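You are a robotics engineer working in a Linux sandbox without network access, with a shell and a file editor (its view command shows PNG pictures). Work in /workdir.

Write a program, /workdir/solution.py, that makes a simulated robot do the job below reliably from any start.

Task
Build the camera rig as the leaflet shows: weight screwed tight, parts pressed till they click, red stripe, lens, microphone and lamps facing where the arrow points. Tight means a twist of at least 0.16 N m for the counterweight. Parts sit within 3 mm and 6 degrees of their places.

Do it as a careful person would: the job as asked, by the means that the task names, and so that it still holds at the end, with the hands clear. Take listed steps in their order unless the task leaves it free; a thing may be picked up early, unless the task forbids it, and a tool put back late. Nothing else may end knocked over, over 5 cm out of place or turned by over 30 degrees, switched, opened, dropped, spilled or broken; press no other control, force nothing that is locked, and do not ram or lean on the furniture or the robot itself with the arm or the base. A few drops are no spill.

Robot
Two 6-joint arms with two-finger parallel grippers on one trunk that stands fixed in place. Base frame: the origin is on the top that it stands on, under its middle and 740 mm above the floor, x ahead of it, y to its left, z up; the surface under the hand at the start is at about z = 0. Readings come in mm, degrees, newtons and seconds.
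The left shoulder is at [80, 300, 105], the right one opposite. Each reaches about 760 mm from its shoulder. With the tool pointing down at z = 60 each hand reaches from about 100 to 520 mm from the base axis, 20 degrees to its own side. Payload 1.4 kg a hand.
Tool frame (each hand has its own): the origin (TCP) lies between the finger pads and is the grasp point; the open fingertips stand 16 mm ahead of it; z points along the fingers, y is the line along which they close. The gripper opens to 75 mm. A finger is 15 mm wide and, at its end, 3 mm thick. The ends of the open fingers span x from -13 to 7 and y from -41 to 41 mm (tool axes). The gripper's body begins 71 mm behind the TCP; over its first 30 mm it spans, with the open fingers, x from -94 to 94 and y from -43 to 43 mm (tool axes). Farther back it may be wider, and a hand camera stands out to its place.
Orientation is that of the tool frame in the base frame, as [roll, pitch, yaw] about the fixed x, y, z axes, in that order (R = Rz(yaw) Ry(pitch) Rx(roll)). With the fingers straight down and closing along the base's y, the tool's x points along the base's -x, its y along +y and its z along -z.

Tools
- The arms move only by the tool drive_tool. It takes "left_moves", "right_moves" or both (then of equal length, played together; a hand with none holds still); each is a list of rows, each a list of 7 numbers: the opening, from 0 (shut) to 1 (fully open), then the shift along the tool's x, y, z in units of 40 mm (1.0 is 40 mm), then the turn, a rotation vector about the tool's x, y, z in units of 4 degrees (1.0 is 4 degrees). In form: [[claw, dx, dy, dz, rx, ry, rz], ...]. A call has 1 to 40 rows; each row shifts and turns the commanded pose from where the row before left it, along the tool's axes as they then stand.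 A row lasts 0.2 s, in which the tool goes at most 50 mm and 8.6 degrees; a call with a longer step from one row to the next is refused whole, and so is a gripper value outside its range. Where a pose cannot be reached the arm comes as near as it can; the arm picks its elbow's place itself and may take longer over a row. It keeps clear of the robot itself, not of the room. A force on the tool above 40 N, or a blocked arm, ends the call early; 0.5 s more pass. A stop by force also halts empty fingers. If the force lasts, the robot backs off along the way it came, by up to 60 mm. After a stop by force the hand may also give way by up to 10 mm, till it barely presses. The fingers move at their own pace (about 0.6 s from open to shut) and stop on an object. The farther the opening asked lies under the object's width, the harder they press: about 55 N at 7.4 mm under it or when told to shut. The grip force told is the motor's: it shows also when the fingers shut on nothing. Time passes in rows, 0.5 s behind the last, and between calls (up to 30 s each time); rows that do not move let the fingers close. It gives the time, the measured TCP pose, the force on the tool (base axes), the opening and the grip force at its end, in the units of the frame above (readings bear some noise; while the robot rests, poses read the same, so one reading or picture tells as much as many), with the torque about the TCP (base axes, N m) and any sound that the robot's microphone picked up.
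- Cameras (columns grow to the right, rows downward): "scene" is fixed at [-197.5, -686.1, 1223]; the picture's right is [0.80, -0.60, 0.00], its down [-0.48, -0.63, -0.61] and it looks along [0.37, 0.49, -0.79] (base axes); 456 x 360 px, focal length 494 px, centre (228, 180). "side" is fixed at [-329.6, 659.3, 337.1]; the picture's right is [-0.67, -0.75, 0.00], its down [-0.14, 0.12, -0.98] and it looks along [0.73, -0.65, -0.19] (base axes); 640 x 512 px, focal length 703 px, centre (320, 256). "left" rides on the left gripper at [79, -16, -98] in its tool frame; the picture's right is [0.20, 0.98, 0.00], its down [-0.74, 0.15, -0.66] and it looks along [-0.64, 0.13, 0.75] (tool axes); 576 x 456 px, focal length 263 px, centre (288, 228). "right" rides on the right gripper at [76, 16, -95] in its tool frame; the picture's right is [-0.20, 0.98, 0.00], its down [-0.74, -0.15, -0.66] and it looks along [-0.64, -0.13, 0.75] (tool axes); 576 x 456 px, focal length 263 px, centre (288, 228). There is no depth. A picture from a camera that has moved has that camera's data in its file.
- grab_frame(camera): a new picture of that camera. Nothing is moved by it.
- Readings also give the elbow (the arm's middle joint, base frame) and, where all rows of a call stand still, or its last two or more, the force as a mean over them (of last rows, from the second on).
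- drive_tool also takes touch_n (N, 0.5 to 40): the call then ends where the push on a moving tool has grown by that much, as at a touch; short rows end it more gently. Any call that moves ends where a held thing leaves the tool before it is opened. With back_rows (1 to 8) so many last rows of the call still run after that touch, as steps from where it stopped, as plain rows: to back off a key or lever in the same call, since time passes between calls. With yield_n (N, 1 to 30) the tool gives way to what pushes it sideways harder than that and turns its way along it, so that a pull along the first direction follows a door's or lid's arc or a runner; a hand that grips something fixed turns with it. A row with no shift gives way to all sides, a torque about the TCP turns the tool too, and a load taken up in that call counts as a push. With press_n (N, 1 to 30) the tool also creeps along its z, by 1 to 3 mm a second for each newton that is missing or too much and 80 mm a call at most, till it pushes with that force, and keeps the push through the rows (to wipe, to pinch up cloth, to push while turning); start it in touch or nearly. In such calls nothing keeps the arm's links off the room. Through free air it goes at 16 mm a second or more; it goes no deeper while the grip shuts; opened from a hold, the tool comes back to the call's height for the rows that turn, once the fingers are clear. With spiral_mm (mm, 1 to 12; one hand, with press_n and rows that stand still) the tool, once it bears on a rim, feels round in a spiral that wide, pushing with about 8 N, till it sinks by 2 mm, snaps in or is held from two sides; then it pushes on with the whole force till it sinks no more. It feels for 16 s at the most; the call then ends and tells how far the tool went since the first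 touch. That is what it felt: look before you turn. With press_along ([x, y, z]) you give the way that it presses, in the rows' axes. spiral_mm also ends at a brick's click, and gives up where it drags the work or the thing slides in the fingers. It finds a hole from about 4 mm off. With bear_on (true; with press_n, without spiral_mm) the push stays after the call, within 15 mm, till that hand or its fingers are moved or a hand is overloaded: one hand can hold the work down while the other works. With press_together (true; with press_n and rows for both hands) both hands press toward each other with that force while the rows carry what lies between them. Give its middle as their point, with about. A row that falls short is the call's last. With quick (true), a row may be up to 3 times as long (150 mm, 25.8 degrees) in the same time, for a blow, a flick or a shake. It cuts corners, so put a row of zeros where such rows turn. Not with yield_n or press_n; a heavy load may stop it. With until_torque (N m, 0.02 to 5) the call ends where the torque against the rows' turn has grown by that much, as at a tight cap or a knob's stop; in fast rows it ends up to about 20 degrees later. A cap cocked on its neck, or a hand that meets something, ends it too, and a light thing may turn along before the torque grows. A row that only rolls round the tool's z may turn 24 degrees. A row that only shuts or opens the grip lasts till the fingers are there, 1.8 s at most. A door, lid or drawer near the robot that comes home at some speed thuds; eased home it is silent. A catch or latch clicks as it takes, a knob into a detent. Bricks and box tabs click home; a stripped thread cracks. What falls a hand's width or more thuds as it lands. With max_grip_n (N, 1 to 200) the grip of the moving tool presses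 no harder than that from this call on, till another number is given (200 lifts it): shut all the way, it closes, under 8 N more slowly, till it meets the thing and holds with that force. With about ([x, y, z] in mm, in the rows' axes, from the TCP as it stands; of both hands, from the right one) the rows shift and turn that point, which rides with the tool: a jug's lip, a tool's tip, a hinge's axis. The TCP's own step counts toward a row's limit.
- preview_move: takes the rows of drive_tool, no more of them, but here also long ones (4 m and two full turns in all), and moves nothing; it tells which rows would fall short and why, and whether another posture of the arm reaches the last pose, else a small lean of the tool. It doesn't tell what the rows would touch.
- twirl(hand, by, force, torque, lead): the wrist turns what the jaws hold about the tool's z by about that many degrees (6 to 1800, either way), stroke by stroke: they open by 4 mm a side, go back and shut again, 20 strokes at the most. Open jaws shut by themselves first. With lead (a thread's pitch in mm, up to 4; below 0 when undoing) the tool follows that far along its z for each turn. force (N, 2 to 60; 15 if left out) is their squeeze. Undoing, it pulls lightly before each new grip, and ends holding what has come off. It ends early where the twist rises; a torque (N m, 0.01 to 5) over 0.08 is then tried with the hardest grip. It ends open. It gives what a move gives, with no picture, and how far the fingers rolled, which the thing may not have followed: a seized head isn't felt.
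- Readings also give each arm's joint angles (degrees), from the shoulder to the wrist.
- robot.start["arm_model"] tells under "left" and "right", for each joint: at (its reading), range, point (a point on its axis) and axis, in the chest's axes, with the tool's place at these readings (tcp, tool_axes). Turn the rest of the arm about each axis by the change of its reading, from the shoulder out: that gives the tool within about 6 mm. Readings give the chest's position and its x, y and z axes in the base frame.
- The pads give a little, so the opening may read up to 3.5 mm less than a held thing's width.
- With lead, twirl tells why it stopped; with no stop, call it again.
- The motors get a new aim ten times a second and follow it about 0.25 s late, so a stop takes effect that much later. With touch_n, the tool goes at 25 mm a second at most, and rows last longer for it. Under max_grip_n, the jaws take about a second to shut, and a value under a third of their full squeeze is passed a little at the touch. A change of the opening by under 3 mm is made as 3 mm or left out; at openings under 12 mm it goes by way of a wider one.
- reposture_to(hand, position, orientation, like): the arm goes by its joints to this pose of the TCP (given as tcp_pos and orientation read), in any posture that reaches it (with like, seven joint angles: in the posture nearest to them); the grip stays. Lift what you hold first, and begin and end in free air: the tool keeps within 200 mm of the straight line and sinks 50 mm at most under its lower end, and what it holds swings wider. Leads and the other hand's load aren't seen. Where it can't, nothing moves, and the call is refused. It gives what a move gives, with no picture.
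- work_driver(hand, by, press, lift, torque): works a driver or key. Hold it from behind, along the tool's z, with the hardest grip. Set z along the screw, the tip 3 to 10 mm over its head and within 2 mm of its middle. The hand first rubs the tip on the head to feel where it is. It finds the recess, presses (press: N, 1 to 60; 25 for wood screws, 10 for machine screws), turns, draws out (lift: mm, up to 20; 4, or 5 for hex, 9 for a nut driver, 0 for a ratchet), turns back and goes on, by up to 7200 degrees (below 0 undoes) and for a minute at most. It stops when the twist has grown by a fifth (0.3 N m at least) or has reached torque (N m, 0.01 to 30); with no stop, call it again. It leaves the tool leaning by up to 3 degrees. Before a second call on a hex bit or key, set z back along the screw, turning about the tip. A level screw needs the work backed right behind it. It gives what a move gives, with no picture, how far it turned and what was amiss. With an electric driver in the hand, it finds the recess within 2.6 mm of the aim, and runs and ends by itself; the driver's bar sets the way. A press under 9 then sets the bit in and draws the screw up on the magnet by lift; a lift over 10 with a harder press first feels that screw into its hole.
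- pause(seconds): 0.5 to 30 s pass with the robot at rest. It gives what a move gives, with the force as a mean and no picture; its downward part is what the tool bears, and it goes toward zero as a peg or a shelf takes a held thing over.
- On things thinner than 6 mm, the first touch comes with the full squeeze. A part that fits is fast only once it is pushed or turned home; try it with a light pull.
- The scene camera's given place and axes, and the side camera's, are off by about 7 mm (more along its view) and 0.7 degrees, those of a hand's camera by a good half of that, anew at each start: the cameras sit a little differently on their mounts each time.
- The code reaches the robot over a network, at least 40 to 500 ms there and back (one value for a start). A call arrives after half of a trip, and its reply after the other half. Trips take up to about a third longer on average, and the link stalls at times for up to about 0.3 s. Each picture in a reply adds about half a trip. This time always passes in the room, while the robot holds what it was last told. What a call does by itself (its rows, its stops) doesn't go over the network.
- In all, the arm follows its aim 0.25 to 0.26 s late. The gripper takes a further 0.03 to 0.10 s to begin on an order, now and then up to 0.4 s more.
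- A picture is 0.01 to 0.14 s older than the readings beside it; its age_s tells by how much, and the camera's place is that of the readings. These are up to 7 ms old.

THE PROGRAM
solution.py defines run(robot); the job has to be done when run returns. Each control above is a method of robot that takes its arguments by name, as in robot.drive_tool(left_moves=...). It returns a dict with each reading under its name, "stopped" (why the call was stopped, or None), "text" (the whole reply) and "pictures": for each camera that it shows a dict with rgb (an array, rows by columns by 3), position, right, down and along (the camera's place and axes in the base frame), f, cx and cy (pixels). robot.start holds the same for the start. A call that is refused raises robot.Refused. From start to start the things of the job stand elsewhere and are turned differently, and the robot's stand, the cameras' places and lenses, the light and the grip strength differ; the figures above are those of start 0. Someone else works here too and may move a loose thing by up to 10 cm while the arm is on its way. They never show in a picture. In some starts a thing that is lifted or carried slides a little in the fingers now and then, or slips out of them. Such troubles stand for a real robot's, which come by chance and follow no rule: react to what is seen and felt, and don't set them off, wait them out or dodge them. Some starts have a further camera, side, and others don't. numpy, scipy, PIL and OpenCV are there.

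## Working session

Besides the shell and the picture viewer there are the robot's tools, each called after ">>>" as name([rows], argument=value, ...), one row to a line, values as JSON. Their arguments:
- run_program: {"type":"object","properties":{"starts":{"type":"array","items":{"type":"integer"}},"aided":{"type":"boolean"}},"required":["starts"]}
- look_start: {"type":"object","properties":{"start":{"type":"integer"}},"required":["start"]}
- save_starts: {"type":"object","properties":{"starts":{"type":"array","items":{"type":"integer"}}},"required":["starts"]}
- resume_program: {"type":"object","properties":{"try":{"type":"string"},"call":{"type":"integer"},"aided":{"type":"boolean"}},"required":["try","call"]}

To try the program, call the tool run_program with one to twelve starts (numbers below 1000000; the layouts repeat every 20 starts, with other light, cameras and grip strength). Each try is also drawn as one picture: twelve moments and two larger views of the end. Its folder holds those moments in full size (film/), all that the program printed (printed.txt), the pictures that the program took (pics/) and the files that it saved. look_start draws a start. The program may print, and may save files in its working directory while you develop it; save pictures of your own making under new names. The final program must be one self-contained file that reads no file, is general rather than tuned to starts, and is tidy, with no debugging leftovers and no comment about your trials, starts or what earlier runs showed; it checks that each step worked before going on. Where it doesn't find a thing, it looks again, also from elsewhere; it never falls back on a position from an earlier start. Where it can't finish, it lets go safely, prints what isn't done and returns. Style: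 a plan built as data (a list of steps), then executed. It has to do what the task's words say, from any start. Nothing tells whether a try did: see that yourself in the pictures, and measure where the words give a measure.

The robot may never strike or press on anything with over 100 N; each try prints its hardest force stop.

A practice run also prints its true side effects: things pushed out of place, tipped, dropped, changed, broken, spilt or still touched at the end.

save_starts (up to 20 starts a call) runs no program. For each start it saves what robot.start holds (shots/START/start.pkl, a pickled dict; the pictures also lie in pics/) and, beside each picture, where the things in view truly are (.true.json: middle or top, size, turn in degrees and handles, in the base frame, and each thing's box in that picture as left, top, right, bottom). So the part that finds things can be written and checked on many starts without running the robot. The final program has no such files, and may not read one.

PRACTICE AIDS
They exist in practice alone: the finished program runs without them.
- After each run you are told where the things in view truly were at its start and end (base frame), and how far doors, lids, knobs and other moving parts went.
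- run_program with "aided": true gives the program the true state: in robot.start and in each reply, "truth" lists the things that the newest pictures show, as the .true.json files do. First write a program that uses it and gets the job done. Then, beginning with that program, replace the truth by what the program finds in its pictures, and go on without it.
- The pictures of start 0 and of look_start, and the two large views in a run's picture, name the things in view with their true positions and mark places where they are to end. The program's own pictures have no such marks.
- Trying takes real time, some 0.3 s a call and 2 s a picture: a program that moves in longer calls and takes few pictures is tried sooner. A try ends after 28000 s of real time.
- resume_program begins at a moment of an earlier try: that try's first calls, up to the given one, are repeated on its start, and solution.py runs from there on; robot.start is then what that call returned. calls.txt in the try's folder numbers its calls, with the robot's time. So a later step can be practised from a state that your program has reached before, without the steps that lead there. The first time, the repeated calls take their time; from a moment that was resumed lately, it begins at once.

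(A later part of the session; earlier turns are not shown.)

View /workdir/v/a.png

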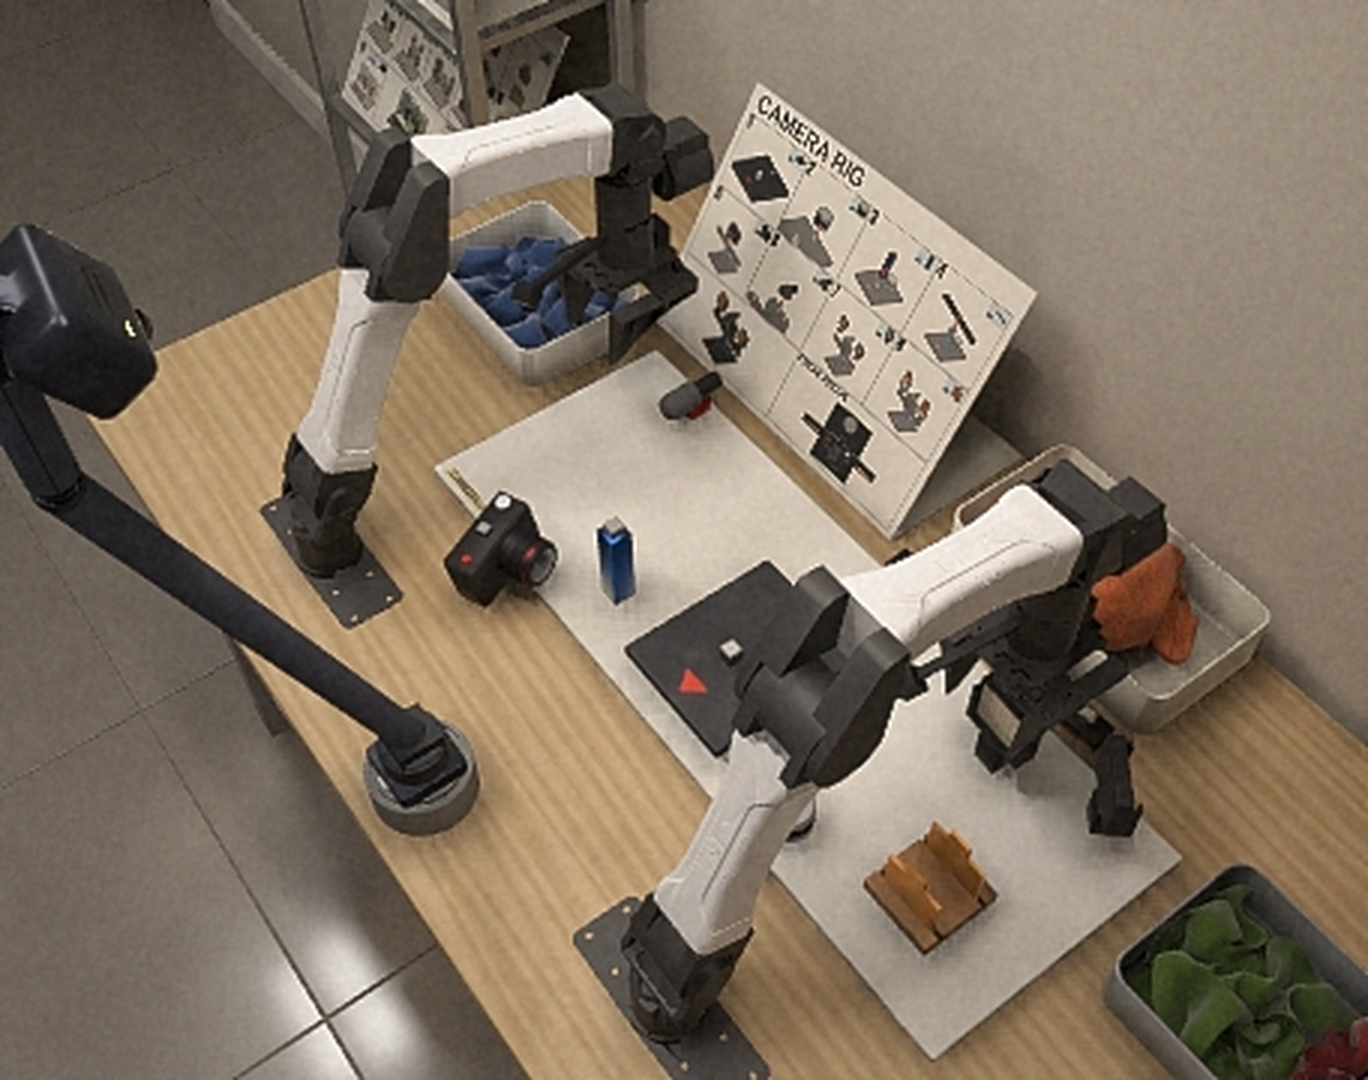

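View /workdir/v/b.png

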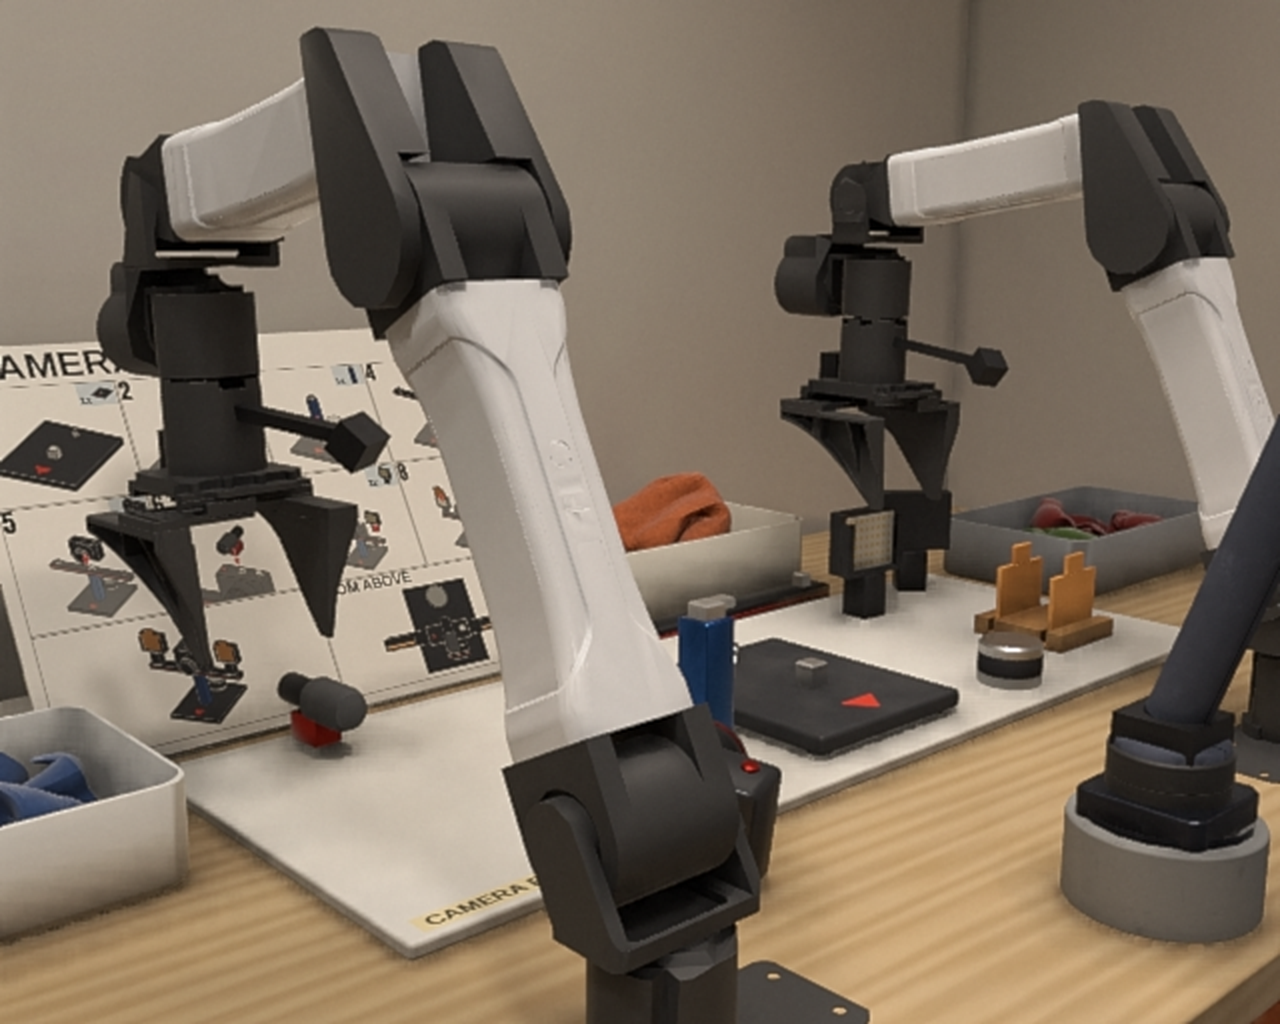

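View /workdir/v/c.png

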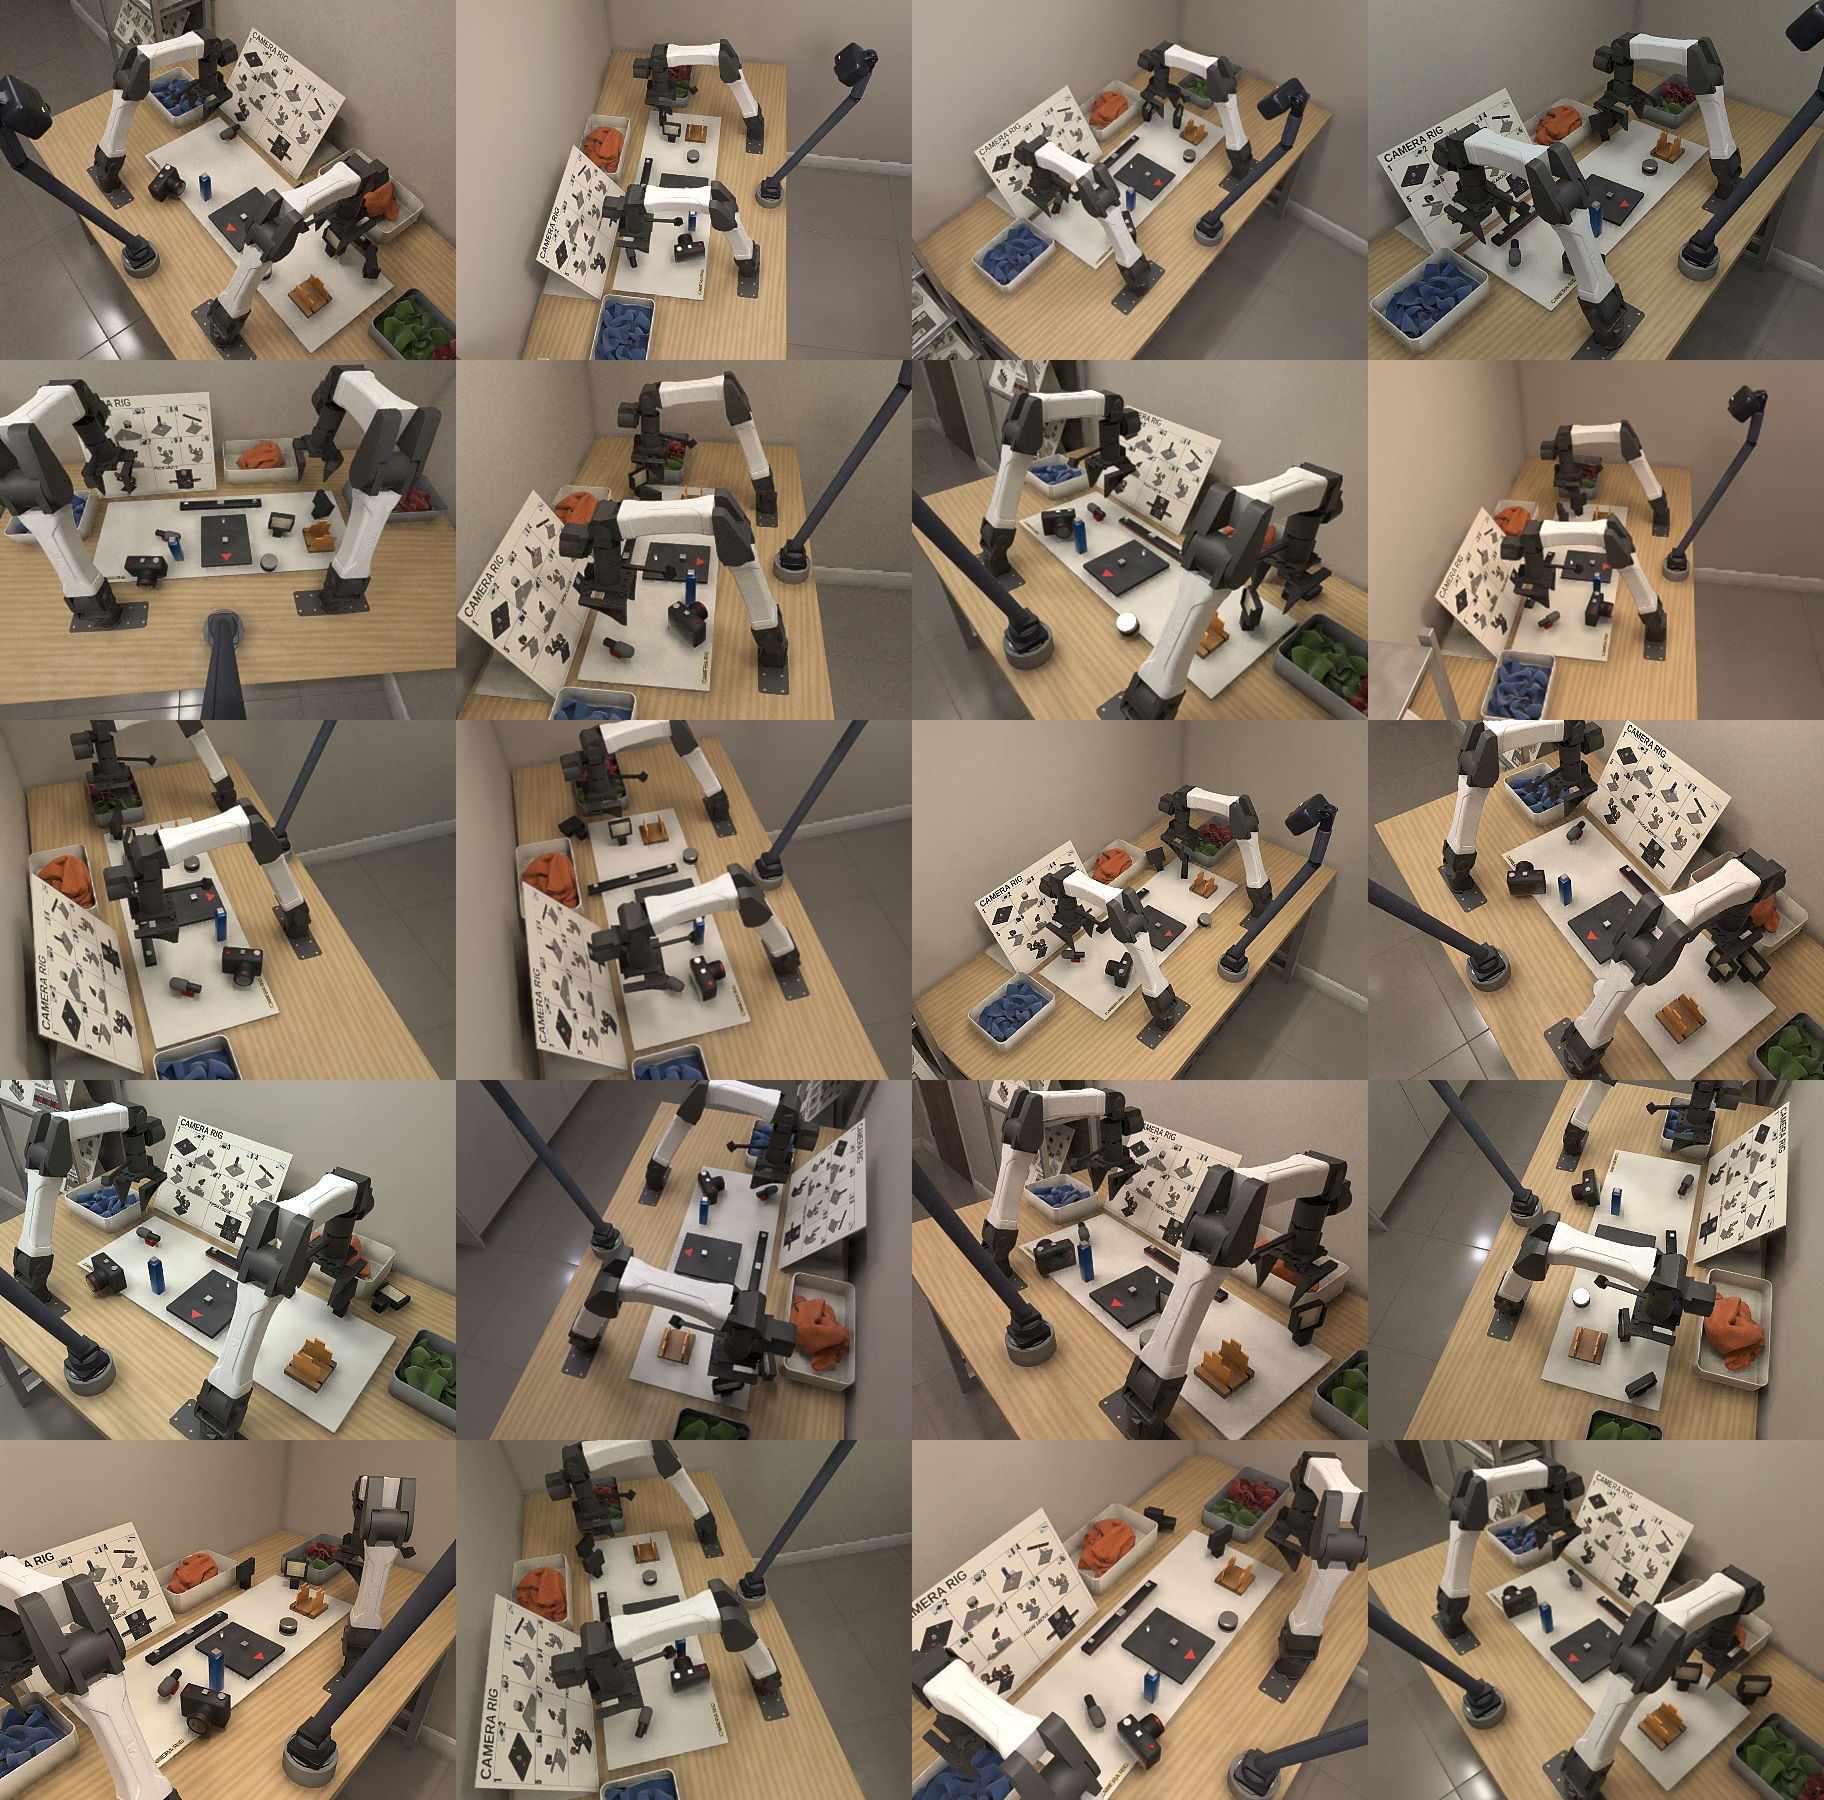

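```bash
cd /workdir; python3 -c "
import json,pickle,glob
names=['rig foot','counterweight','column','cross rail','camera','microphone','video lamp','filter stand','lamp filter','prep board','camera rig leaflet']
allT={}
for i in range(20):
    T={}
    for f in glob.glob(f'shots/{i}/pics/*.true.json'):
        for t in json.load(open(f))['things']:
            T[(t['name'],tuple(t['centre']))]=t
    allT[i]=list(T.values())
for n in names:
    print(n)
    for i in range(20):
        print('  ',i,' | '.join(str([int(x) for x in t['centre']])+' y%d t%d'%(t['yaw'],t['tilt']) for t in allT[i] if t['name']==n))
for i in range(20):
    s=pickle.load(open(f'shots/{i}/start.pkl','rb'))
    print(i,s['left_tcp_pos'],s['right_tcp_pos'],s['left_orientation'],s['right_orientation'],[(c,p['rgb'].shape[:2],p['f']) for c,p in s['pictures'].items()], s['pictures']['scene']['position'])
"
```

```text
rig foot
   0 [318, -70, 28] y-90 t0
   1 [318, 30, 28] y-90 t0
   2 [322, -54, 28] y-89 t0
   3 [325, -51, 28] y-84 t0
   4 [268, -20, 28] y-90 t0
   5 [319, 13, 28] y-90 t0
   6 [320, 70, 28] y-90 t0
   7 [318, 30, 28] y-90 t0
   8 [318, 130, 28] y-90 t0
   9 [318, 30, 28] y-90 t0
   10 [317, 16, 28] y-90 t0
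   11 [318, -70, 28] y-90 t0
   12 [318, -70, 28] y-90 t0
   13 [318, 30, 28] y-90 t0
   14 [268, -20, 28] y-90 t0
   15 [318, -70, 28] y-90 t0
   16 [318, -170, 28] y-90 t0
   17 [318, 30, 28] y-90 t0
   18 [325, -168, 28] y-90 t0
   19 [318, -20, 28] y-90 t0
counterweight
   0 [245, -230, 26] y-112 t0
   1 [297, -137, 26] y-16 t0
   2 [248, -234, 26] y-117 t0
   3 [296, -246, 26] y-95 t0
   4 [176, -142, 26] y-109 t0
   5 [190, -137, 22] y107 t17
   6 [193, -94, 23] y-29 t19
   7 [256, -98, 26] y-168 t0
   8 [268, -20, 26] y-90 t0
   9 [210, -127, 26] y-79 t0
   10 [195, -123, 24] y21 t24
   11 [196, -205, 24] y-164 t25
   12 [252, -211, 26] y-32 t0
   13 [299, -90, 26] y150 t0
   14 [188, -165, 26] y149 t0
   15 [246, -242, 26] y-81 t0
   16 [278, -325, 26] y-172 t0
   17 [305, -134, 26] y109 t0
   18 [242, -311, 26] y28 t0
   19 [291, -187, 26] y16 t0
column
   0 [268, 70, 65] y-90 t0
   1 [268, 170, 65] y-90 t0
   2 [270, 85, 65] y-89 t0
   3 [268, 70, 65] y-90 t0
   4 [218, 120, 65] y-90 t0
   5 [268, 153, 65] y-90 t0
   6 [270, 210, 65] y-90 t0
   7 [268, 170, 65] y-90 t0
   8 [268, 270, 65] y-90 t0
   9 [268, 170, 65] y-90 t0
   10 [267, 156, 65] y-90 t0
   11 [268, 70, 65] y-90 t0
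   12 [268, 70, 65] y-90 t0
   13 [268, 170, 65] y-90 t0
   14 [218, 120, 65] y-90 t0
   15 [268, 70, 65] y-90 t0
   16 [268, -30, 65] y-90 t0
   17 [268, 170, 65] y-90 t0
   18 [275, -27, 65] y-90 t0
   19 [268, 120, 65] y-90 t0
cross rail
   0 [527, -204, 14] y-87 t0
   1 [465, 30, 24] y-90 t0
   2 [469, -53, 24] y-89 t0
   3 [453, 121, 24] y-91 t0
   4 [408, -14, 24] y89 t0
   5 [466, 13, 24] y-90 t0
   6 [456, 117, 24] y-88 t0
   7 [476, 116, 24] y-95 t0
   8 [455, 166, 24] y86 t0
   9 [400, -90, 24] y4 t0
   10 [464, 17, 24] y-90 t0
   11 [465, -70, 24] y-90 t0
   12 [465, -70, 24] y-90 t0
   13 [465, 30, 24] y-90 t0
   14 [415, -20, 24] y-90 t0
   15 [472, -101, 24] y101 t0
   16 [453, -122, 24] y91 t0
   17 [465, 30, 24] y-90 t0
   18 [472, -168, 24] y-90 t0
   19 [465, -20, 24] y-90 t0
camera
   0 [192, 154, 46] y20 t9
   1 [270, 262, 47] y16 t0
   2 [223, 190, 47] y145 t0
   3 [217, 178, 47] y18 t0
   4 [161, 204, 47] y-94 t0
   5 [256, 241, 47] y-42 t0
   6 [269, 319, 47] y-28 t0
   7 [246, 258, 47] y-98 t0
   8 [256, 402, 47] y156 t0
   9 [274, 298, 47] y-84 t0
   10 [279, 253, 47] y109 t0
   11 [213, 181, 47] y148 t0
   12 [195, 196, 47] y-98 t0
   13 [268, 298, 47] y122 t0
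   14 [188, 236, 47] y171 t0
   15 [157, 116, 37] y-75 t18
   16 [219, 66, 47] y-160 t0
   17 [262, 237, 47] y2 t0
   18 [220, 67, 47] y-14 t0
   19 [255, 259, 47] y173 t0
microphone
   0 [473, 224, 33] y-87 t0
   1 [455, 319, 33] y24 t0
   2 [467, 249, 33] y26 t0
   3 [373, 268, 33] y-136 t0
   4 [282, 152, 33] y-20 t0
   5 [418, 339, 33] y-112 t0
   6 [402, 322, 33] y180 t0
   7 [403, 316, 33] y-44 t0
   8 [401, 408, 33] y56 t0
   9 [375, 285, 33] y-139 t0
   10 [444, 304, 33] y127 t0
   11 [428, 257, 33] y-68 t0
   12 [393, 237, 33] y-175 t0
   13 [450, 329, 33] y130 t0
   14 [313, 283, 33] y-25 t0
   15 [461, 207, 33] y163 t0
   16 [337, 48, 33] y-161 t0
   17 [400, 343, 33] y-27 t0
   18 [344, 87, 33] y-117 t0
   19 [449, 228, 33] y-13 t0
video lamp
   0 [438, -295, 58] y-94 t0 | [470, -402, 58] y50 t0
   1 [391, -220, 58] y176 t0 | [438, -300, 58] y-86 t0
   2 [387, -346, 58] y-71 t0 | [506, -303, 58] y-74 t0
   3 [522, -306, 54] y38 t19 | [561, -383, 49] y155 t36
   4 [281, -187, 58] y-104 t0 | [343, -332, 58] y14 t0
   5 [430, -222, 58] y-26 t0 | [484, -319, 58] y-127 t0
   6 [596, -272, 14] y84 t92 | [400, -261, 58] y-128 t0
   7 [454, -201, 58] y-58 t0 | [403, -288, 58] y51 t0
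   8 [432, -120, 58] y-111 t0 | [456, -232, 58] y65 t0
   9 [544, -349, 14] y29 t92 | [404, -252, 58] y-177 t0
   10 [402, -291, 58] y-58 t0 | [523, -266, 54] y48 t22
   11 [499, -371, 58] y-97 t0 | [440, -329, 58] y-92 t0
   12 [488, -331, 58] y176 t0 | [602, -403, 14] y-103 t92
   13 [528, -262, 48] y-75 t0 | [444, -338, 58] y25 t0
   14 [257, -152, 58] y-80 t0 | [439, -352, 58] y-15 t0
   15 [377, -304, 58] y-73 t0 | [445, -435, 58] y43 t0
   16 [403, -538, 58] y-154 t0 | [530, -445, 48] y95 t0
   17 [473, -199, 58] y40 t0 | [495, -281, 58] y55 t0
   18 [396, -516, 58] y75 t0 | [596, -511, 35] y-59 t90
   19 [423, -262, 58] y-48 t0 | [526, -389, 48] y-41 t0
filter stand
   0 [298, -360, 18] y-90 t0
   1 [298, -260, 18] y-90 t0
   2 [305, -344, 18] y-89 t0
   3 [298, -360, 18] y-90 t0
   4 [248, -310, 18] y-90 t0
   5 [300, -277, 18] y-90 t0
   6 [300, -220, 18] y-90 t0
   7 [298, -260, 18] y-90 t0
   8 [298, -160, 18] y-90 t0
   9 [298, -260, 18] y-90 t0
   10 [298, -274, 18] y-90 t0
   11 [298, -360, 18] y-90 t0
   12 [298, -360, 18] y-90 t0
   13 [298, -260, 18] y-90 t0
   14 [248, -310, 18] y-90 t0
   15 [298, -360, 18] y-90 t0
   16 [298, -460, 18] y-90 t0
   17 [298, -260, 18] y-90 t0
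   18 [304, -458, 18] y-90 t0
   19 [298, -310, 18] y-90 t0
lamp filter
   0 [273, -360, 49] y-90 t0 | [323, -360, 49] y-90 t0
   1 [273, -260, 49] y-90 t0 | [323, -260, 49] y-90 t0
   2 [280, -345, 49] y-89 t0 | [330, -344, 49] y-89 t0
   3 [273, -360, 49] y-90 t0 | [323, -360, 49] y-90 t0
   4 [223, -310, 49] y-90 t0 | [273, -310, 49] y-90 t0
   5 [275, -277, 49] y-90 t0 | [325, -277, 49] y-90 t0
   6 [275, -220, 49] y-90 t0 | [325, -220, 49] y-90 t0
   7 [273, -260, 49] y-90 t0 | [323, -260, 49] y-90 t0
   8 [273, -160, 49] y-90 t0 | [323, -160, 49] y-90 t0
   9 [273, -260, 49] y-90 t0 | [323, -260, 49] y-90 t0
   10 [273, -274, 49] y-90 t0 | [323, -274, 49] y-90 t0
   11 [273, -360, 49] y-90 t0 | [323, -360, 49] y-90 t0
   12 [273, -360, 49] y-90 t0 | [323, -360, 49] y-90 t0
   13 [273, -260, 49] y-90 t0 | [323, -260, 49] y-90 t0
   14 [223, -310, 49] y-90 t0 | [273, -310, 49] y-90 t0
   15 [273, -360, 49] y-90 t0 | [323, -360, 49] y-90 t0
   16 [273, -460, 49] y-90 t0 | [323, -460, 49] y-90 t0
   17 [273, -260, 49] y-90 t0 | [323, -260, 49] y-90 t0
   18 [279, -457, 49] y-90 t0 | [329, -458, 49] y-90 t0
   19 [273, -310, 49] y-90 t0 | [323, -310, 49] y-90 t0
prep board
   0 [353, -70, 5] y-90 t0
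   1 [353, 30, 5] y-90 t0
   2 [357, -54, 5] y-89 t0
   3 [353, -70, 5] y-90 t0
   4 
   5 
   6 [355, 71, 5] y-90 t0
   7 [353, 30, 5] y-90 t0
   8 [353, 130, 5] y-90 t0
   9 [353, 30, 5] y-90 t0
   10 
   11 [353, -70, 5] y-90 t0
   12 [353, -70, 5] y-90 t0
   13 [353, 30, 5] y-90 t0
   14 
   15 [353, -70, 5] y-90 t0
   16 
   17 [353, 30, 5] y-90 t0
   18 
   19 
camera rig leaflet
   0 [629, 169, 133] y-90 t0
   1 [627, 259, 133] y-90 t0
   2 [623, 160, 133] y-90 t0
   3 [627, 169, 133] y-91 t0
   4 [580, 211, 133] y-88 t0
   5 [623, 260, 133] y-90 t0
   6 [632, 304, 133] y-89 t0
   7 [623, 260, 133] y-90 t0
   8 [631, 365, 133] y-91 t0
   9 [623, 260, 133] y-90 t0
   10 [623, 260, 133] y-90 t0
   11 [629, 147, 133] y-91 t0
   12 [634, 164, 133] y-91 t0
   13 [623, 260, 133] y-90 t0
   14 [573, 210, 133] y-90 t0
   15 [623, 160, 133] y-90 t0
   16 [637, 57, 133] y-90 t0
   17 [623, 260, 133] y-90 t0
   18 [632, 55, 133] y-90 t0
   19 [628, 193, 133] y-90 t0
0 [399.5, 297.9, 120.0] [398.4, -298.1, 130.8] [-179.9, 0.3, -179.9] [179.9, 0.1, 179.9] [('scene', (360, 456), 494.5), ('right', (456, 576), 263.3), ('left', (456, 576), 263.3), ('side', (512, 640), 703.4)] [-197.5 -686.1 1223. ]
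1 [397.0, 297.8, 132.1] [398.5, -298.0, 130.9] [-179.8, -0.3, -179.9] [179.8, 0.1, 180.0] [('scene', (360, 456), 494.5), ('right', (456, 576), 263.3), ('left', (456, 576), 263.3), ('side', (512, 640), 703.4)] [ 199.6 1025.7 1538.6]
2 [398.6, 297.8, 131.6] [398.5, -298.3, 130.7] [-179.9, 0.1, -179.9] [179.8, 0.1, 179.9] [('scene', (360, 456), 494.5), ('right', (456, 576), 263.3), ('left', (456, 576), 263.3), ('side', (512, 640), 703.4)] [-413.2  872.2 1419.8]
3 [396.8, 297.7, 132.2] [397.5, -297.9, 131.1] [-179.8, -0.3, -180.0] [179.8, -0.1, 179.8] [('scene', (360, 456), 494.5), ('right', (456, 576), 263.3), ('left', (456, 576), 263.3), ('side', (512, 640), 703.4)] [-286.4  822.4  956.9]
4 [399.0, 297.7, 121.3] [399.5, -298.1, 130.4] [-179.7, 0.4, -179.8] [179.8, 0.3, 179.9] [('scene', (360, 456), 223.7), ('right', (456, 576), 263.3), ('left', (456, 576), 263.3), ('side', (512, 640), 626.0)] [-88.2  -5.3 622.7]
5 [397.4, 298.0, 132.2] [397.1, -298.1, 131.0] [-179.9, -0.1, -179.8] [179.9, -0.2, 179.8] [('scene', (360, 456), 494.5), ('right', (456, 576), 263.3), ('left', (456, 576), 263.3), ('side', (512, 640), 610.5)] [ 196.7 1041.7  965.6]
6 [398.9, 298.0, 130.5] [399.5, -298.3, 130.3] [-179.9, 0.2, -179.9] [179.9, 0.4, -179.7] [('scene', (360, 456), 391.9), ('right', (456, 576), 263.3), ('left', (456, 576), 263.3), ('side', (512, 640), 631.9)] [-171.1 -571.4  702.4]
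7 [398.2, 298.0, 130.4] [399.6, -298.3, 130.6] [-179.8, 0.1, -179.9] [179.9, 0.4, 179.8] [('scene', (360, 456), 494.5), ('right', (456, 576), 263.3), ('left', (456, 576), 263.3), ('side', (512, 640), 643.4)] [ 130.1 1326.3 1250.1]
8 [397.0, 297.9, 134.4] [398.1, -297.4, 134.9] [-179.9, -0.2, -179.9] [179.8, 0.1, 179.9] [('scene', (360, 456), 494.5), ('right', (456, 576), 263.3), ('left', (456, 576), 263.3), ('side', (512, 640), 588.1)] [ 518.8 1067.6 1042.1]
9 [398.9, 297.6, 121.1] [398.8, -298.6, 130.5] [-179.8, 0.3, -179.9] [179.9, 0.2, 179.8] [('scene', (360, 456), 494.5), ('right', (456, 576), 263.3), ('left', (456, 576), 263.3), ('side', (512, 640), 593.8)] [ 483.5  849.4 1179.8]
10 [398.4, 297.6, 134.3] [397.3, -297.8, 131.0] [-179.8, 0.0, -179.9] [179.8, -0.1, 179.9] [('scene', (360, 456), 494.5), ('right', (456, 576), 263.3), ('left', (456, 576), 263.3), ('side', (512, 640), 599.8)] [-429.5 1012.7 1319. ]
11 [398.9, 297.8, 125.7] [399.4, -297.9, 130.6] [-179.9, 0.2, -179.9] [179.9, 0.4, 179.9] [('scene', (360, 456), 414.1), ('right', (456, 576), 263.3), ('left', (456, 576), 263.3), ('side', (512, 640), 703.4)] [ -59.  -510.6  939.1]
12 [399.4, 297.6, 122.3] [399.2, -298.2, 130.7] [-179.8, 0.3, 180.0] [179.8, 0.3, 179.9] [('scene', (360, 456), 438.6), ('right', (456, 576), 263.3), ('left', (456, 576), 263.3), ('side', (512, 640), 581.0)] [-264.4 -587.5  803.6]
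13 [398.9, 297.6, 122.4] [398.2, -298.2, 131.0] [-179.8, 0.2, -179.9] [179.9, 0.1, 179.8] [('scene', (360, 456), 355.9), ('right', (456, 576), 263.3), ('left', (456, 576), 263.3), ('side', (512, 640), 703.4)] [ 400.1 -552.1  913.5]
14 [398.3, 297.9, 133.4] [399.4, -298.0, 130.5] [-179.8, 0.1, -179.9] [179.9, 0.4, 179.9] [('scene', (360, 456), 441.0), ('right', (456, 576), 263.3), ('left', (456, 576), 263.3), ('side', (512, 640), 612.6)] [-227.7 -668.1  674.1]
15 [398.4, 297.7, 131.3] [398.5, -298.0, 130.7] [-179.8, 0.1, -179.9] [179.9, 0.1, 179.9] [('scene', (360, 456), 374.0), ('right', (456, 576), 263.3), ('left', (456, 576), 263.3), ('side', (512, 640), 703.4)] [ 400.6 -605.4  974.1]
16 [398.5, 297.6, 131.6] [158.3, -538.8, 131.1] [-179.8, 0.2, -179.9] [-179.7, -0.3, 179.9] [('scene', (360, 456), 426.3), ('right', (456, 576), 263.3), ('left', (456, 576), 263.3), ('side', (512, 640), 703.4)] [-214.4  487.   680.3]
17 [398.7, 297.6, 129.7] [399.4, -298.1, 130.3] [-179.8, 0.1, -180.0] [179.8, 0.3, 179.8] [('scene', (360, 456), 349.5), ('right', (456, 576), 263.3), ('left', (456, 576), 263.3), ('side', (512, 640), 703.4)] [361.9 637.1 883.4]
18 [399.4, 297.6, 126.9] [157.8, -538.8, 130.5] [-179.8, 0.3, -179.9] [-179.8, -0.5, -179.9] [('scene', (360, 456), 472.9), ('right', (456, 576), 263.3), ('left', (456, 576), 263.3), ('side', (512, 640), 703.4)] [-11.3 406.8 963.8]
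19 [398.5, 298.0, 130.9] [399.1, -297.9, 130.4] [-179.8, 0.1, -179.9] [179.8, 0.3, 179.9] [('scene', (360, 456), 390.0), ('right', (456, 576), 263.3), ('left', (456, 576), 263.3), ('side', (512, 640), 703.4)] [-106.4 -558.   859.7]
```

```bash
cd /workdir; cat > lib0.py <<'EOF'
import numpy as np, pickle, time
from scipy.spatial.transform import Rotation as Rot
from PIL import Image

def rpy2R(o): return Rot.from_euler('xyz', o, degrees=True).as_matrix()
def R2rpy(R): return Rot.from_matrix(R).as_euler('xyz', degrees=True)
def Rz(a): return Rot.from_euler('z', a, degrees=True).as_matrix()
def Ry(a): return Rot.from_euler('y', a, degrees=True).as_matrix()
def Rx(a): return Rot.from_euler('x', a, degrees=True).as_matrix()
DOWN=np.diag([-1.,1,-1])
def down(yaw=0,pitch=0,roll=0): return Rz(yaw)@Ry(-pitch)@Rx(roll)@DOWN

class Bot:
    def __init__(s, robot):
        s.r=robot; s.last=robot.start; s.log=[]
        s.cmd={h:s.pose(h) for h in ('left','right')}
        s.claw={'left':1.0,'right':1.0}
    def pose(s,h): return np.array(s.last[h+'_tcp_pos']), rpy2R(s.last[h+'_orientation'])
    def rows(s,h,p,R,claw=None,step=40,ang=7,minrows=1):
        p0,R0=s.cmd[h]; p=np.array(p,float)
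        rv=Rot.from_matrix(R0.T@R).as_rotvec()
        n=int(max(minrows,np.ceil(np.linalg.norm(p-p0)/step),np.ceil(np.degrees(np.linalg.norm(rv))/ang)))
        out=[]; Rc=R0
        if claw is not None: s.claw[h]=claw
        for i in range(n):
            d=Rc.T@(p-p0)/n
            out.append([s.claw[h],*(d/40),*(np.degrees(rv)/n/4)])
            Rc=Rc@Rot.from_rotvec(rv/n).as_matrix()
        s.cmd[h]=(p,R)
        return [[float(x) for x in r] for r in out]
    def move(s,h,p,R,claw=None,step=40,ang=7,minrows=1,**kw):
        rows=s.rows(h,p,R,claw,step,ang,minrows)
        while rows:
            s.last=s.r.drive_tool(**{h+'_moves':rows[:40]},**kw); rows=rows[40:]
        s.rep(h)
        return s.last
    def rep(s,h):
        p,R=s.pose(h); c=s.cmd[h]
        print(h,'t',s.last['clock'],'cmd',c[0].round(1),'err',(p-c[0]).round(1),'rerr',np.degrees(Rot.from_matrix(R@c[1].T).as_rotvec()).round(1),'F',s.last[h+'_contact_force'],'open',s.last[h+'_opening'],'stop',s.last['stopped'],'pics',list(s.last.get('pictures',{})))
    def shot(s,cam,tag=''):
        r=s.r.grab_frame(camera=cam)
        s.log.append(dict(cam=cam,tag=tag,pic=r['pictures'][cam],state={k:v for k,v in s.last.items() if k!='pictures'},reply={k:v for k,v in r.items() if k!='pictures'}))
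        return r['pictures'][cam]
    def save(s):
        pickle.dump(s.log,open('log.pkl','wb'))
EOF
cat lib0.py > solution.py; cat >> solution.py <<'EOF'
def run(robot):
    b=Bot(robot)
    print([x for x in dir(robot) if not x.startswith('_')])
    r=b.move('left',[380,300,250],down())
    print(r['text'])
    r=b.move('right',[330,-300,250],down())
    for y in (380,260,150):
      for (x,z,pt) in ((470,215,20),(440,130,15)):
        b.move('left',[x,y,z+30],down(0,pt))
        b.shot('left')
    print(b.log[-1]['reply'])
    b.save()
EOF
```

```text
(no output)
```

>>> run_program(starts=[1], aided=true)

```text
start 1: the program ran to its end; ended at 12 s after 14 calls; force stops 0; side effects: none; picture: runs/002_start1/film.png
truly, at the start (base frame, mm): rig foot middle [318.0, 30.0, 28.0], turned -90.0 degrees; lamp filter middle [273.0, -260.0, 49.0], turned -90.0 degrees; lamp filter middle [323.0, -260.0, 49.0], turned -90.0 degrees; counterweight middle [297.0, -137.0, 26.0], turned -16.0 degrees; column middle [268.0, 170.0, 65.0], turned -90.0 degrees; cross rail middle [465.0, 30.0, 24.0], turned -90.0 degrees; camera middle [270.0, 262.0, 47.0], turned 16.0 degrees; microphone middle [455.0, 319.0, 33.0], turned 24.0 degrees; video lamp middle [391.0, -220.0, 58.0], turned 176.0 degrees; video lamp middle [438.0, -300.0, 58.0], turned -86.0 degrees; filter stand middle [298.0, -260.0, 18.0], turned -90.0 degrees; green napkin middle [434.0, -478.0, 20.0], its own corners [[363.0, -566.0, 6.0], [509.0, -558.0, 6.0], [512.0, -422.0, 7.0], [354.0, -428.0, 5.0]], 27% lying open; camera rig leaflet middle [627.0, 259.0, 133.0], turned -90.0 degrees; napkin tub middle [433.0, -545.0, 30.0], turned -90.0 degrees; prep board middle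 [353.0, 30.0, 5.0], turned -90.0 degrees; towel tub middle [433.0, 575.0, 30.0], turned -90.0 degrees
truly, at the end (base frame, mm): rig foot middle [318.0, 30.0, 28.0], turned -90.0 degrees; lamp filter middle [273.0, -260.0, 49.0], turned -90.0 degrees; lamp filter middle [323.0, -260.0, 49.0], turned -90.0 degrees; counterweight middle [297.0, -137.0, 26.0], turned -16.0 degrees; column middle [268.0, 170.0, 65.0], turned -90.0 degrees; cross rail middle [465.0, 30.0, 24.0], turned -90.0 degrees; camera middle [270.0, 262.0, 47.0], turned 16.0 degrees; microphone middle [455.0, 319.0, 33.0], turned 24.0 degrees; video lamp middle [391.0, -220.0, 58.0], turned 176.0 degrees; video lamp middle [438.0, -300.0, 58.0], turned -86.0 degrees; prep board middle [353.0, 30.0, 5.0], turned -90.0 degrees; filter stand middle [298.0, -260.0, 18.0], turned -90.0 degrees; camera rig leaflet middle [627.0, 259.0, 133.0], turned -90.0 degrees; green napkin middle [434.0, -478.0, 20.0], its own corners [[363.0, -566.0, 6.0], [509.0, -558.0, 6.0], [512.0, -422.0, 7.0], [354.0, -428.0, 5.0]], 27% lying open; napkin tub middle [433.0, -545.0, 30.0], turned -90.0 degrees; orange t-shirt middle [641.0, -125.0, 40.0], its own corners (two of the hem, then the upper outer ends) [[661.0, -75.0, 5.0], [657.0, -140.0, 6.0], [662.0, -210.0, 5.0], [600.0, -59.0, 5.0]], the middle of its top edge [649.0, -177.0, 52.0], 17% lying open
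180.0, 35.0], 'yaw': -90.0, 'tilt': 0, 'foot_top_z': [10.0, 45.0]}, {'name': 'lamp filter', 'centre': [273.0, -260.0, 49.0], 'size': [62.0, 4.0, 70.0], 'yaw': -90.0, 'tilt': 0, 'foot_top_z': [14.0, 84.0]}, {'name': 'lamp filter', 'centre': [323.0, -260.0, 49.0], 'size': [62.0, 4.0, 70.0], 'yaw': -90.0, 'tilt': 0, 'foot_top_z': [14.0, 84.0]}, {'name': 'counterweight', 'centre': [297.0, -137.0, 26.0], 'size': [48.0, 48.0, 32.0], 'yaw': -16.0, 'tilt': 0, 'foot_top_z': [10.0, 42.0]}, {'name': 'column', 'centre': [268.0, 170.0, 65.0], 'size': [26.0, 26.0, 110.0], 'yaw': -90.0, 'tilt': 0, 'foot_top_z': [10.0, 120.0]}, {'name': 'cross rail', 'centre': [465.0, 30.0, 24.0], 'size': [280.0, 30.0, 28.0], 'yaw': -90.0, 'tilt': 0, 'foot_top_z': [10.0, 38.0]}, {'name': 'camera', 'centre': [270.0, 262.0, 47.0], 'size': [100.0, 78.0, 74.0], 'yaw': 16.0, 'tilt': 0, 'foot_top_z': [10.0, 84.0]}, {'name': 'microphone', 'centre': [455.0, 319.0, 33.0], 'size': [30.0, 78.0, 45.0], 'yaw': 24.0, 'tilt': 0, 'foot_top_z': [10.0, 55.0]}, {'name': 'video lamp', 'centre': [391.0, -220.0, 58.0], 'size': [70.0, 28.0, 96.0], 'yaw': 176.0, 'tilt': 0, 'foot_top_z': [10.0, 106.0]}, {'name': 'video lamp', 'centre': [438.0, -300.0, 58.0], 'size': [70.0, 28.0, 96.0], 'yaw': -86.0, 'tilt': 0, 'foot_top_z': [10.0, 106.0]}, {'name': 'prep board', 'centre': [353.0, 30.0, 5.0], 'size': [800.0, 300.0, 10.0], 'yaw': -90.0, 'tilt': 0, 'foot_top_z': [0.0, 10.0]}, {'name': 'filter stand', 'centre': [298.0, -260.0, 18.0], 'size': [80.0, 84.0, 16.0], 'yaw': -90.0, 'tilt': 0, 'foot_top_z': [10.0, 26.0]}, {'name': 'camera rig leaflet', 'centre': [627.0, 259.0, 133.0], 'size': [420.0, 193.0, 265.0], 'yaw': -90.0, 'tilt': 0, 'foot_top_z': [0.0, 265.0]}, {'name': 'green napkin', 'centre': [434.0, -478.0, 20.0], 'corners': [[354.0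, -428.0, 5.0], [363.0, -566.0, 6.0], [509.0, -558.0, 6.0], [512.0, -417.0, 25.0]], 'top_z': 53.0, 'own_corners': [[363.0, -566.0, 6.0], [509.0, -558.0, 6.0], [512.0, -422.0, 7.0], [354.0, -428.0, 5.0]], 'lies_open': 0.27}, {'name': 'napkin tub', 'centre': [433.0, -545.0, 30.0], 'size': [280.0, 166.0, 60.0], 'yaw': -90.0, 'tilt': 0, 'foot_top_z': [0.0, 60.0]}, {'name': 'orange t-shirt', 'centre': [641.0, -125.0, 40.0], 'corners': [[591.0, -24.0, 8.0], [593.0, -185.0, 57.0], [700.0, -207.0, 18.0], [676.0, -32.0, 9.0]], 'top_z': 120.0, 'own_corners': [[661.0, -75.0, 5.0], [657.0, -140.0, 6.0], [662.0, -210.0, 5.0], [600.0, -59.0, 5.0]], 'lies_open': 0.17, 'neck': [649.0, -177.0, 52.0]}]}
```

```bash
cd /workdir; ls -R runs | head -70; cut -c1-400 runs/002_start1/printed.txt; cat runs/002_start1/calls.txt | cut -c1-200
```

```text
runs:
002_start1

runs/002_start1:
calls.txt
film
film.png
log.pkl
pics
printed.txt
solution.py

runs/002_start1/film:
00_0s.png
01_0s.png
02_5s.png
03_5s.png
04_5s.png
05_5s.png
06_10s.png
07_10s.png
08_10s.png
09_10s.png
10_12s.png
11_12s.png

runs/002_start1/pics:
000_left.json
000_left.png
000_right.json
000_right.png
000_scene.json
000_scene.png
000_side.json
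000_side.png
004_left.json
004_left.png
006_left.json
006_left.png
009_left.json
009_left.png
011_left.json
011_left.png
014_left.json
014_left.png
016_left.json
016_left.png
['Refused', 'start']
left t 0.8 cmd [380. 300. 250.] err [ 13.7  -2.1 -95.5] rerr [-0.2 -0.2  0.1] F [5.8, 0.1, 3.1] open 74.9 stop None pics []
clock: 0.8
left_tcp_pos: [393.7, 297.9, 154.5]
left_orientation: [-179.8, 0.2, -179.9]
left_contact_force: [5.8, 0.1, 3.1]
left_moment: [0.0, 0.03, -0.01]
left_opening: 74.9
left_grip_force: 0.1
left_joint angles: [0.2, 24.6, 0.0, 67.8, 87.5, 89.8, 0.3]
left_elbow: [190.0, 299.0, 344.8]
left hand out of reach, approached as far as the arm can: row 1 (row 1: joint 4 at its end (1 is at the shoulder); short by 16.0 mm and 0.0 degrees)
right_tcp_pos: [398.5, -297.8, 130.9]
right_orientation: [179.8, 0.1, 180.0]
right_contact_force: [-0.5, 0.6, -0.3]
right_moment: [0.01, -0.01, -0.03]
right_opening: 74.9
right_grip_force: 0.1
right_joint angles: [0.3, 24.8, 0.0, 72.9, 82.1, 89.8, 0.3]
right_elbow: [191.1, -299.1, 344.9]
left joints allow a turn about the tool's z of: [120.0, -120.0]
chest position: [-0.2, 0.1, 105.1]
chest axes: [[1.0, 0.0, 0.0], [0.0, 1.0, 0.0], [0.0, 0.0, 1.0]]
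right t 1.9 cmd [ 330. -300.  250.] err [ 47.9   1.3 -88. ] rerr [ 0.2 -0.  -0.1] F [0.7, 0.6, -1.3] open 74.9 stop None pics []
left t 3.4 cmd [470. 380. 245.] err [ 12.6  -1.9 -93.3] rerr [-0.1  0.1  0.1] F [-7.4, -1.1, -3.7] open 74.9 stop None pics []
left t 4.9 cmd [440. 380. 160.] err [ 13.2  -3.2 -94.2] rerr [-0.3 -0.   0.2] F [5.5, 2.0, 0.2] open 74.9 stop None pics []
left t 6.8 cmd [470. 260. 245.] err [ 13.4  -1.9 -93.3] rerr [-0.1  0.1 -0. ] F [-4.3, 0.5, -3.7] open 74.9 stop None pics []
left t 8.4 cmd [440. 260. 160.] err [ 15.2  -2.5 -94. ] rerr [0.  0.1 0. ] F [5.5, -0.1, 1.0] open 74.9 stop None pics []
left t 10.1 cmd [470. 150. 245.] err [ 10.9  -0.9 -93.3] rerr [-0.2  0.  -0.2] F [-1.9, 0.4, -2.1] open 74.9 stop None pics []
left t 11.6 cmd [440. 150. 160.] err [ 12.8  -1.7 -91.9] rerr [-0.1 -0.3 -0. ] F [5.5, 0.4, 1.4] open 74.9 stop None pics []
{'stopped': None, 'text': 'taken', 'taken': '', 'truth': [{'name': 'rig foot', 'centre': [318.0, 30.0, 28.0], 'size': [150.0, 180.0, 35.0], 'yaw': -90.0, 'tilt': 0, 'foot_top_z': [10.0, 45.0]}, {'name': 'lamp filter', 'centre': [273.0, -260.0, 49.0], 'size': [62.0, 4.0, 70.0], 'yaw': -90.0, 'tilt': 0, 'foot_top_z': [14.0, 84.0]}, {'name': 'lamp filter', 'centre': [323.0, -260.0, 49.0], 'size': [62
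1 0.8 s drive_tool
2 1.9 s drive_tool
3 3.4 s drive_tool
4 3.5 s grab_frame
5 4.9 s drive_tool
6 5.1 s grab_frame
7 6.8 s drive_tool
8 7.0 s grab_frame
9 8.4 s drive_tool
10 8.6 s grab_frame
11 10.1 s drive_tool
12 10.3 s grab_frame
13 11.6 s drive_tool
14 11.8 s grab_frame
```

View /workdir/runs/002_start1/film.png

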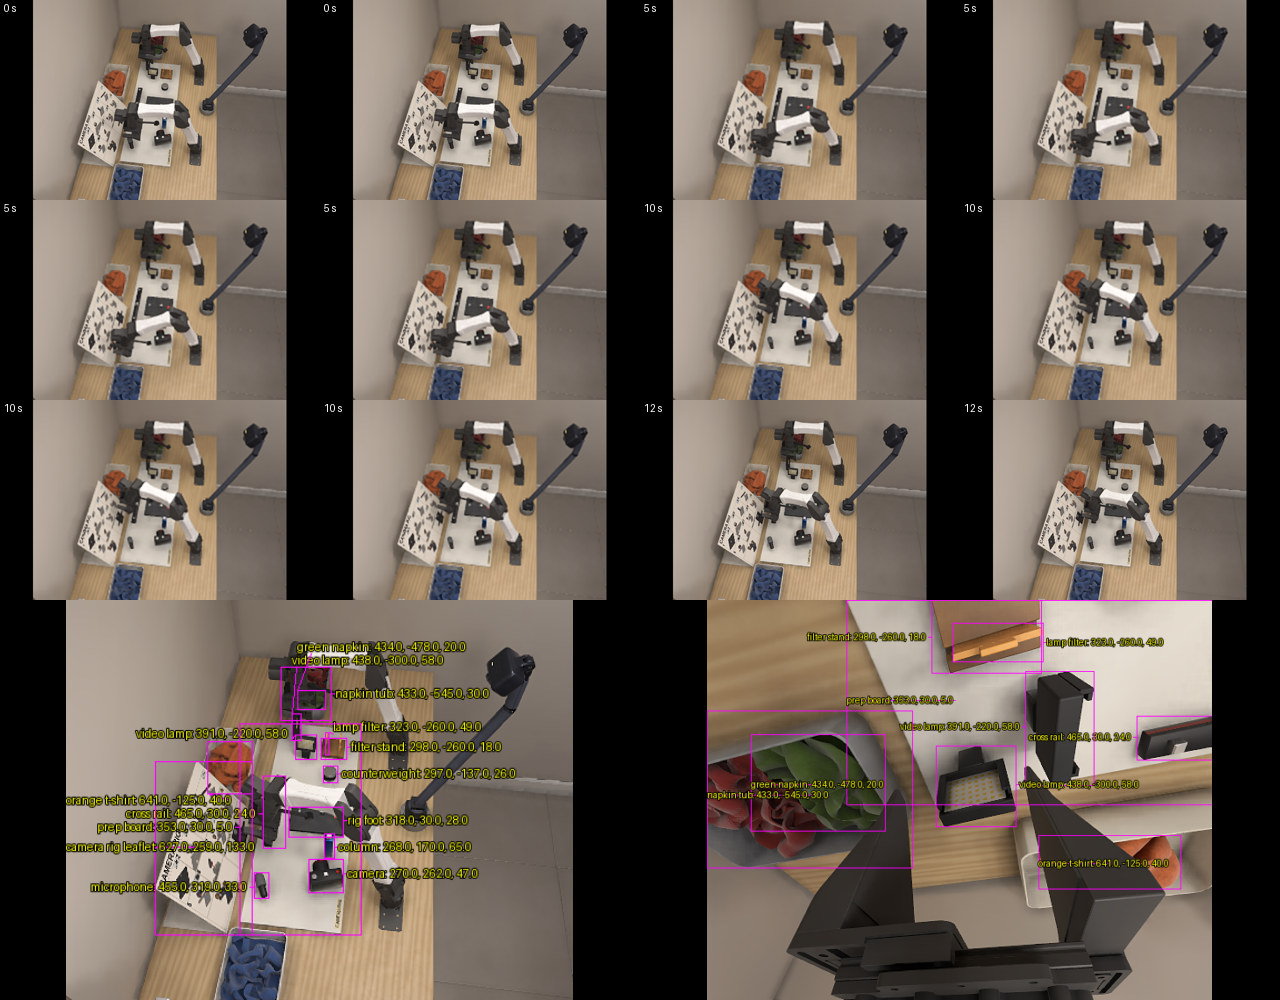

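```bash
cd /workdir; python3 -c "
from PIL import Image
W=Image.new('RGB',(576*3,456*2))
for i,n in enumerate(['004','006','009','011','014','016']):
    W.paste(Image.open(f'runs/002_start1/pics/{n}_left.png').rotate(180),((i//2)*576,(i%2)*456))
W.save('v/a.png')
"
```

```text
(no output)
```

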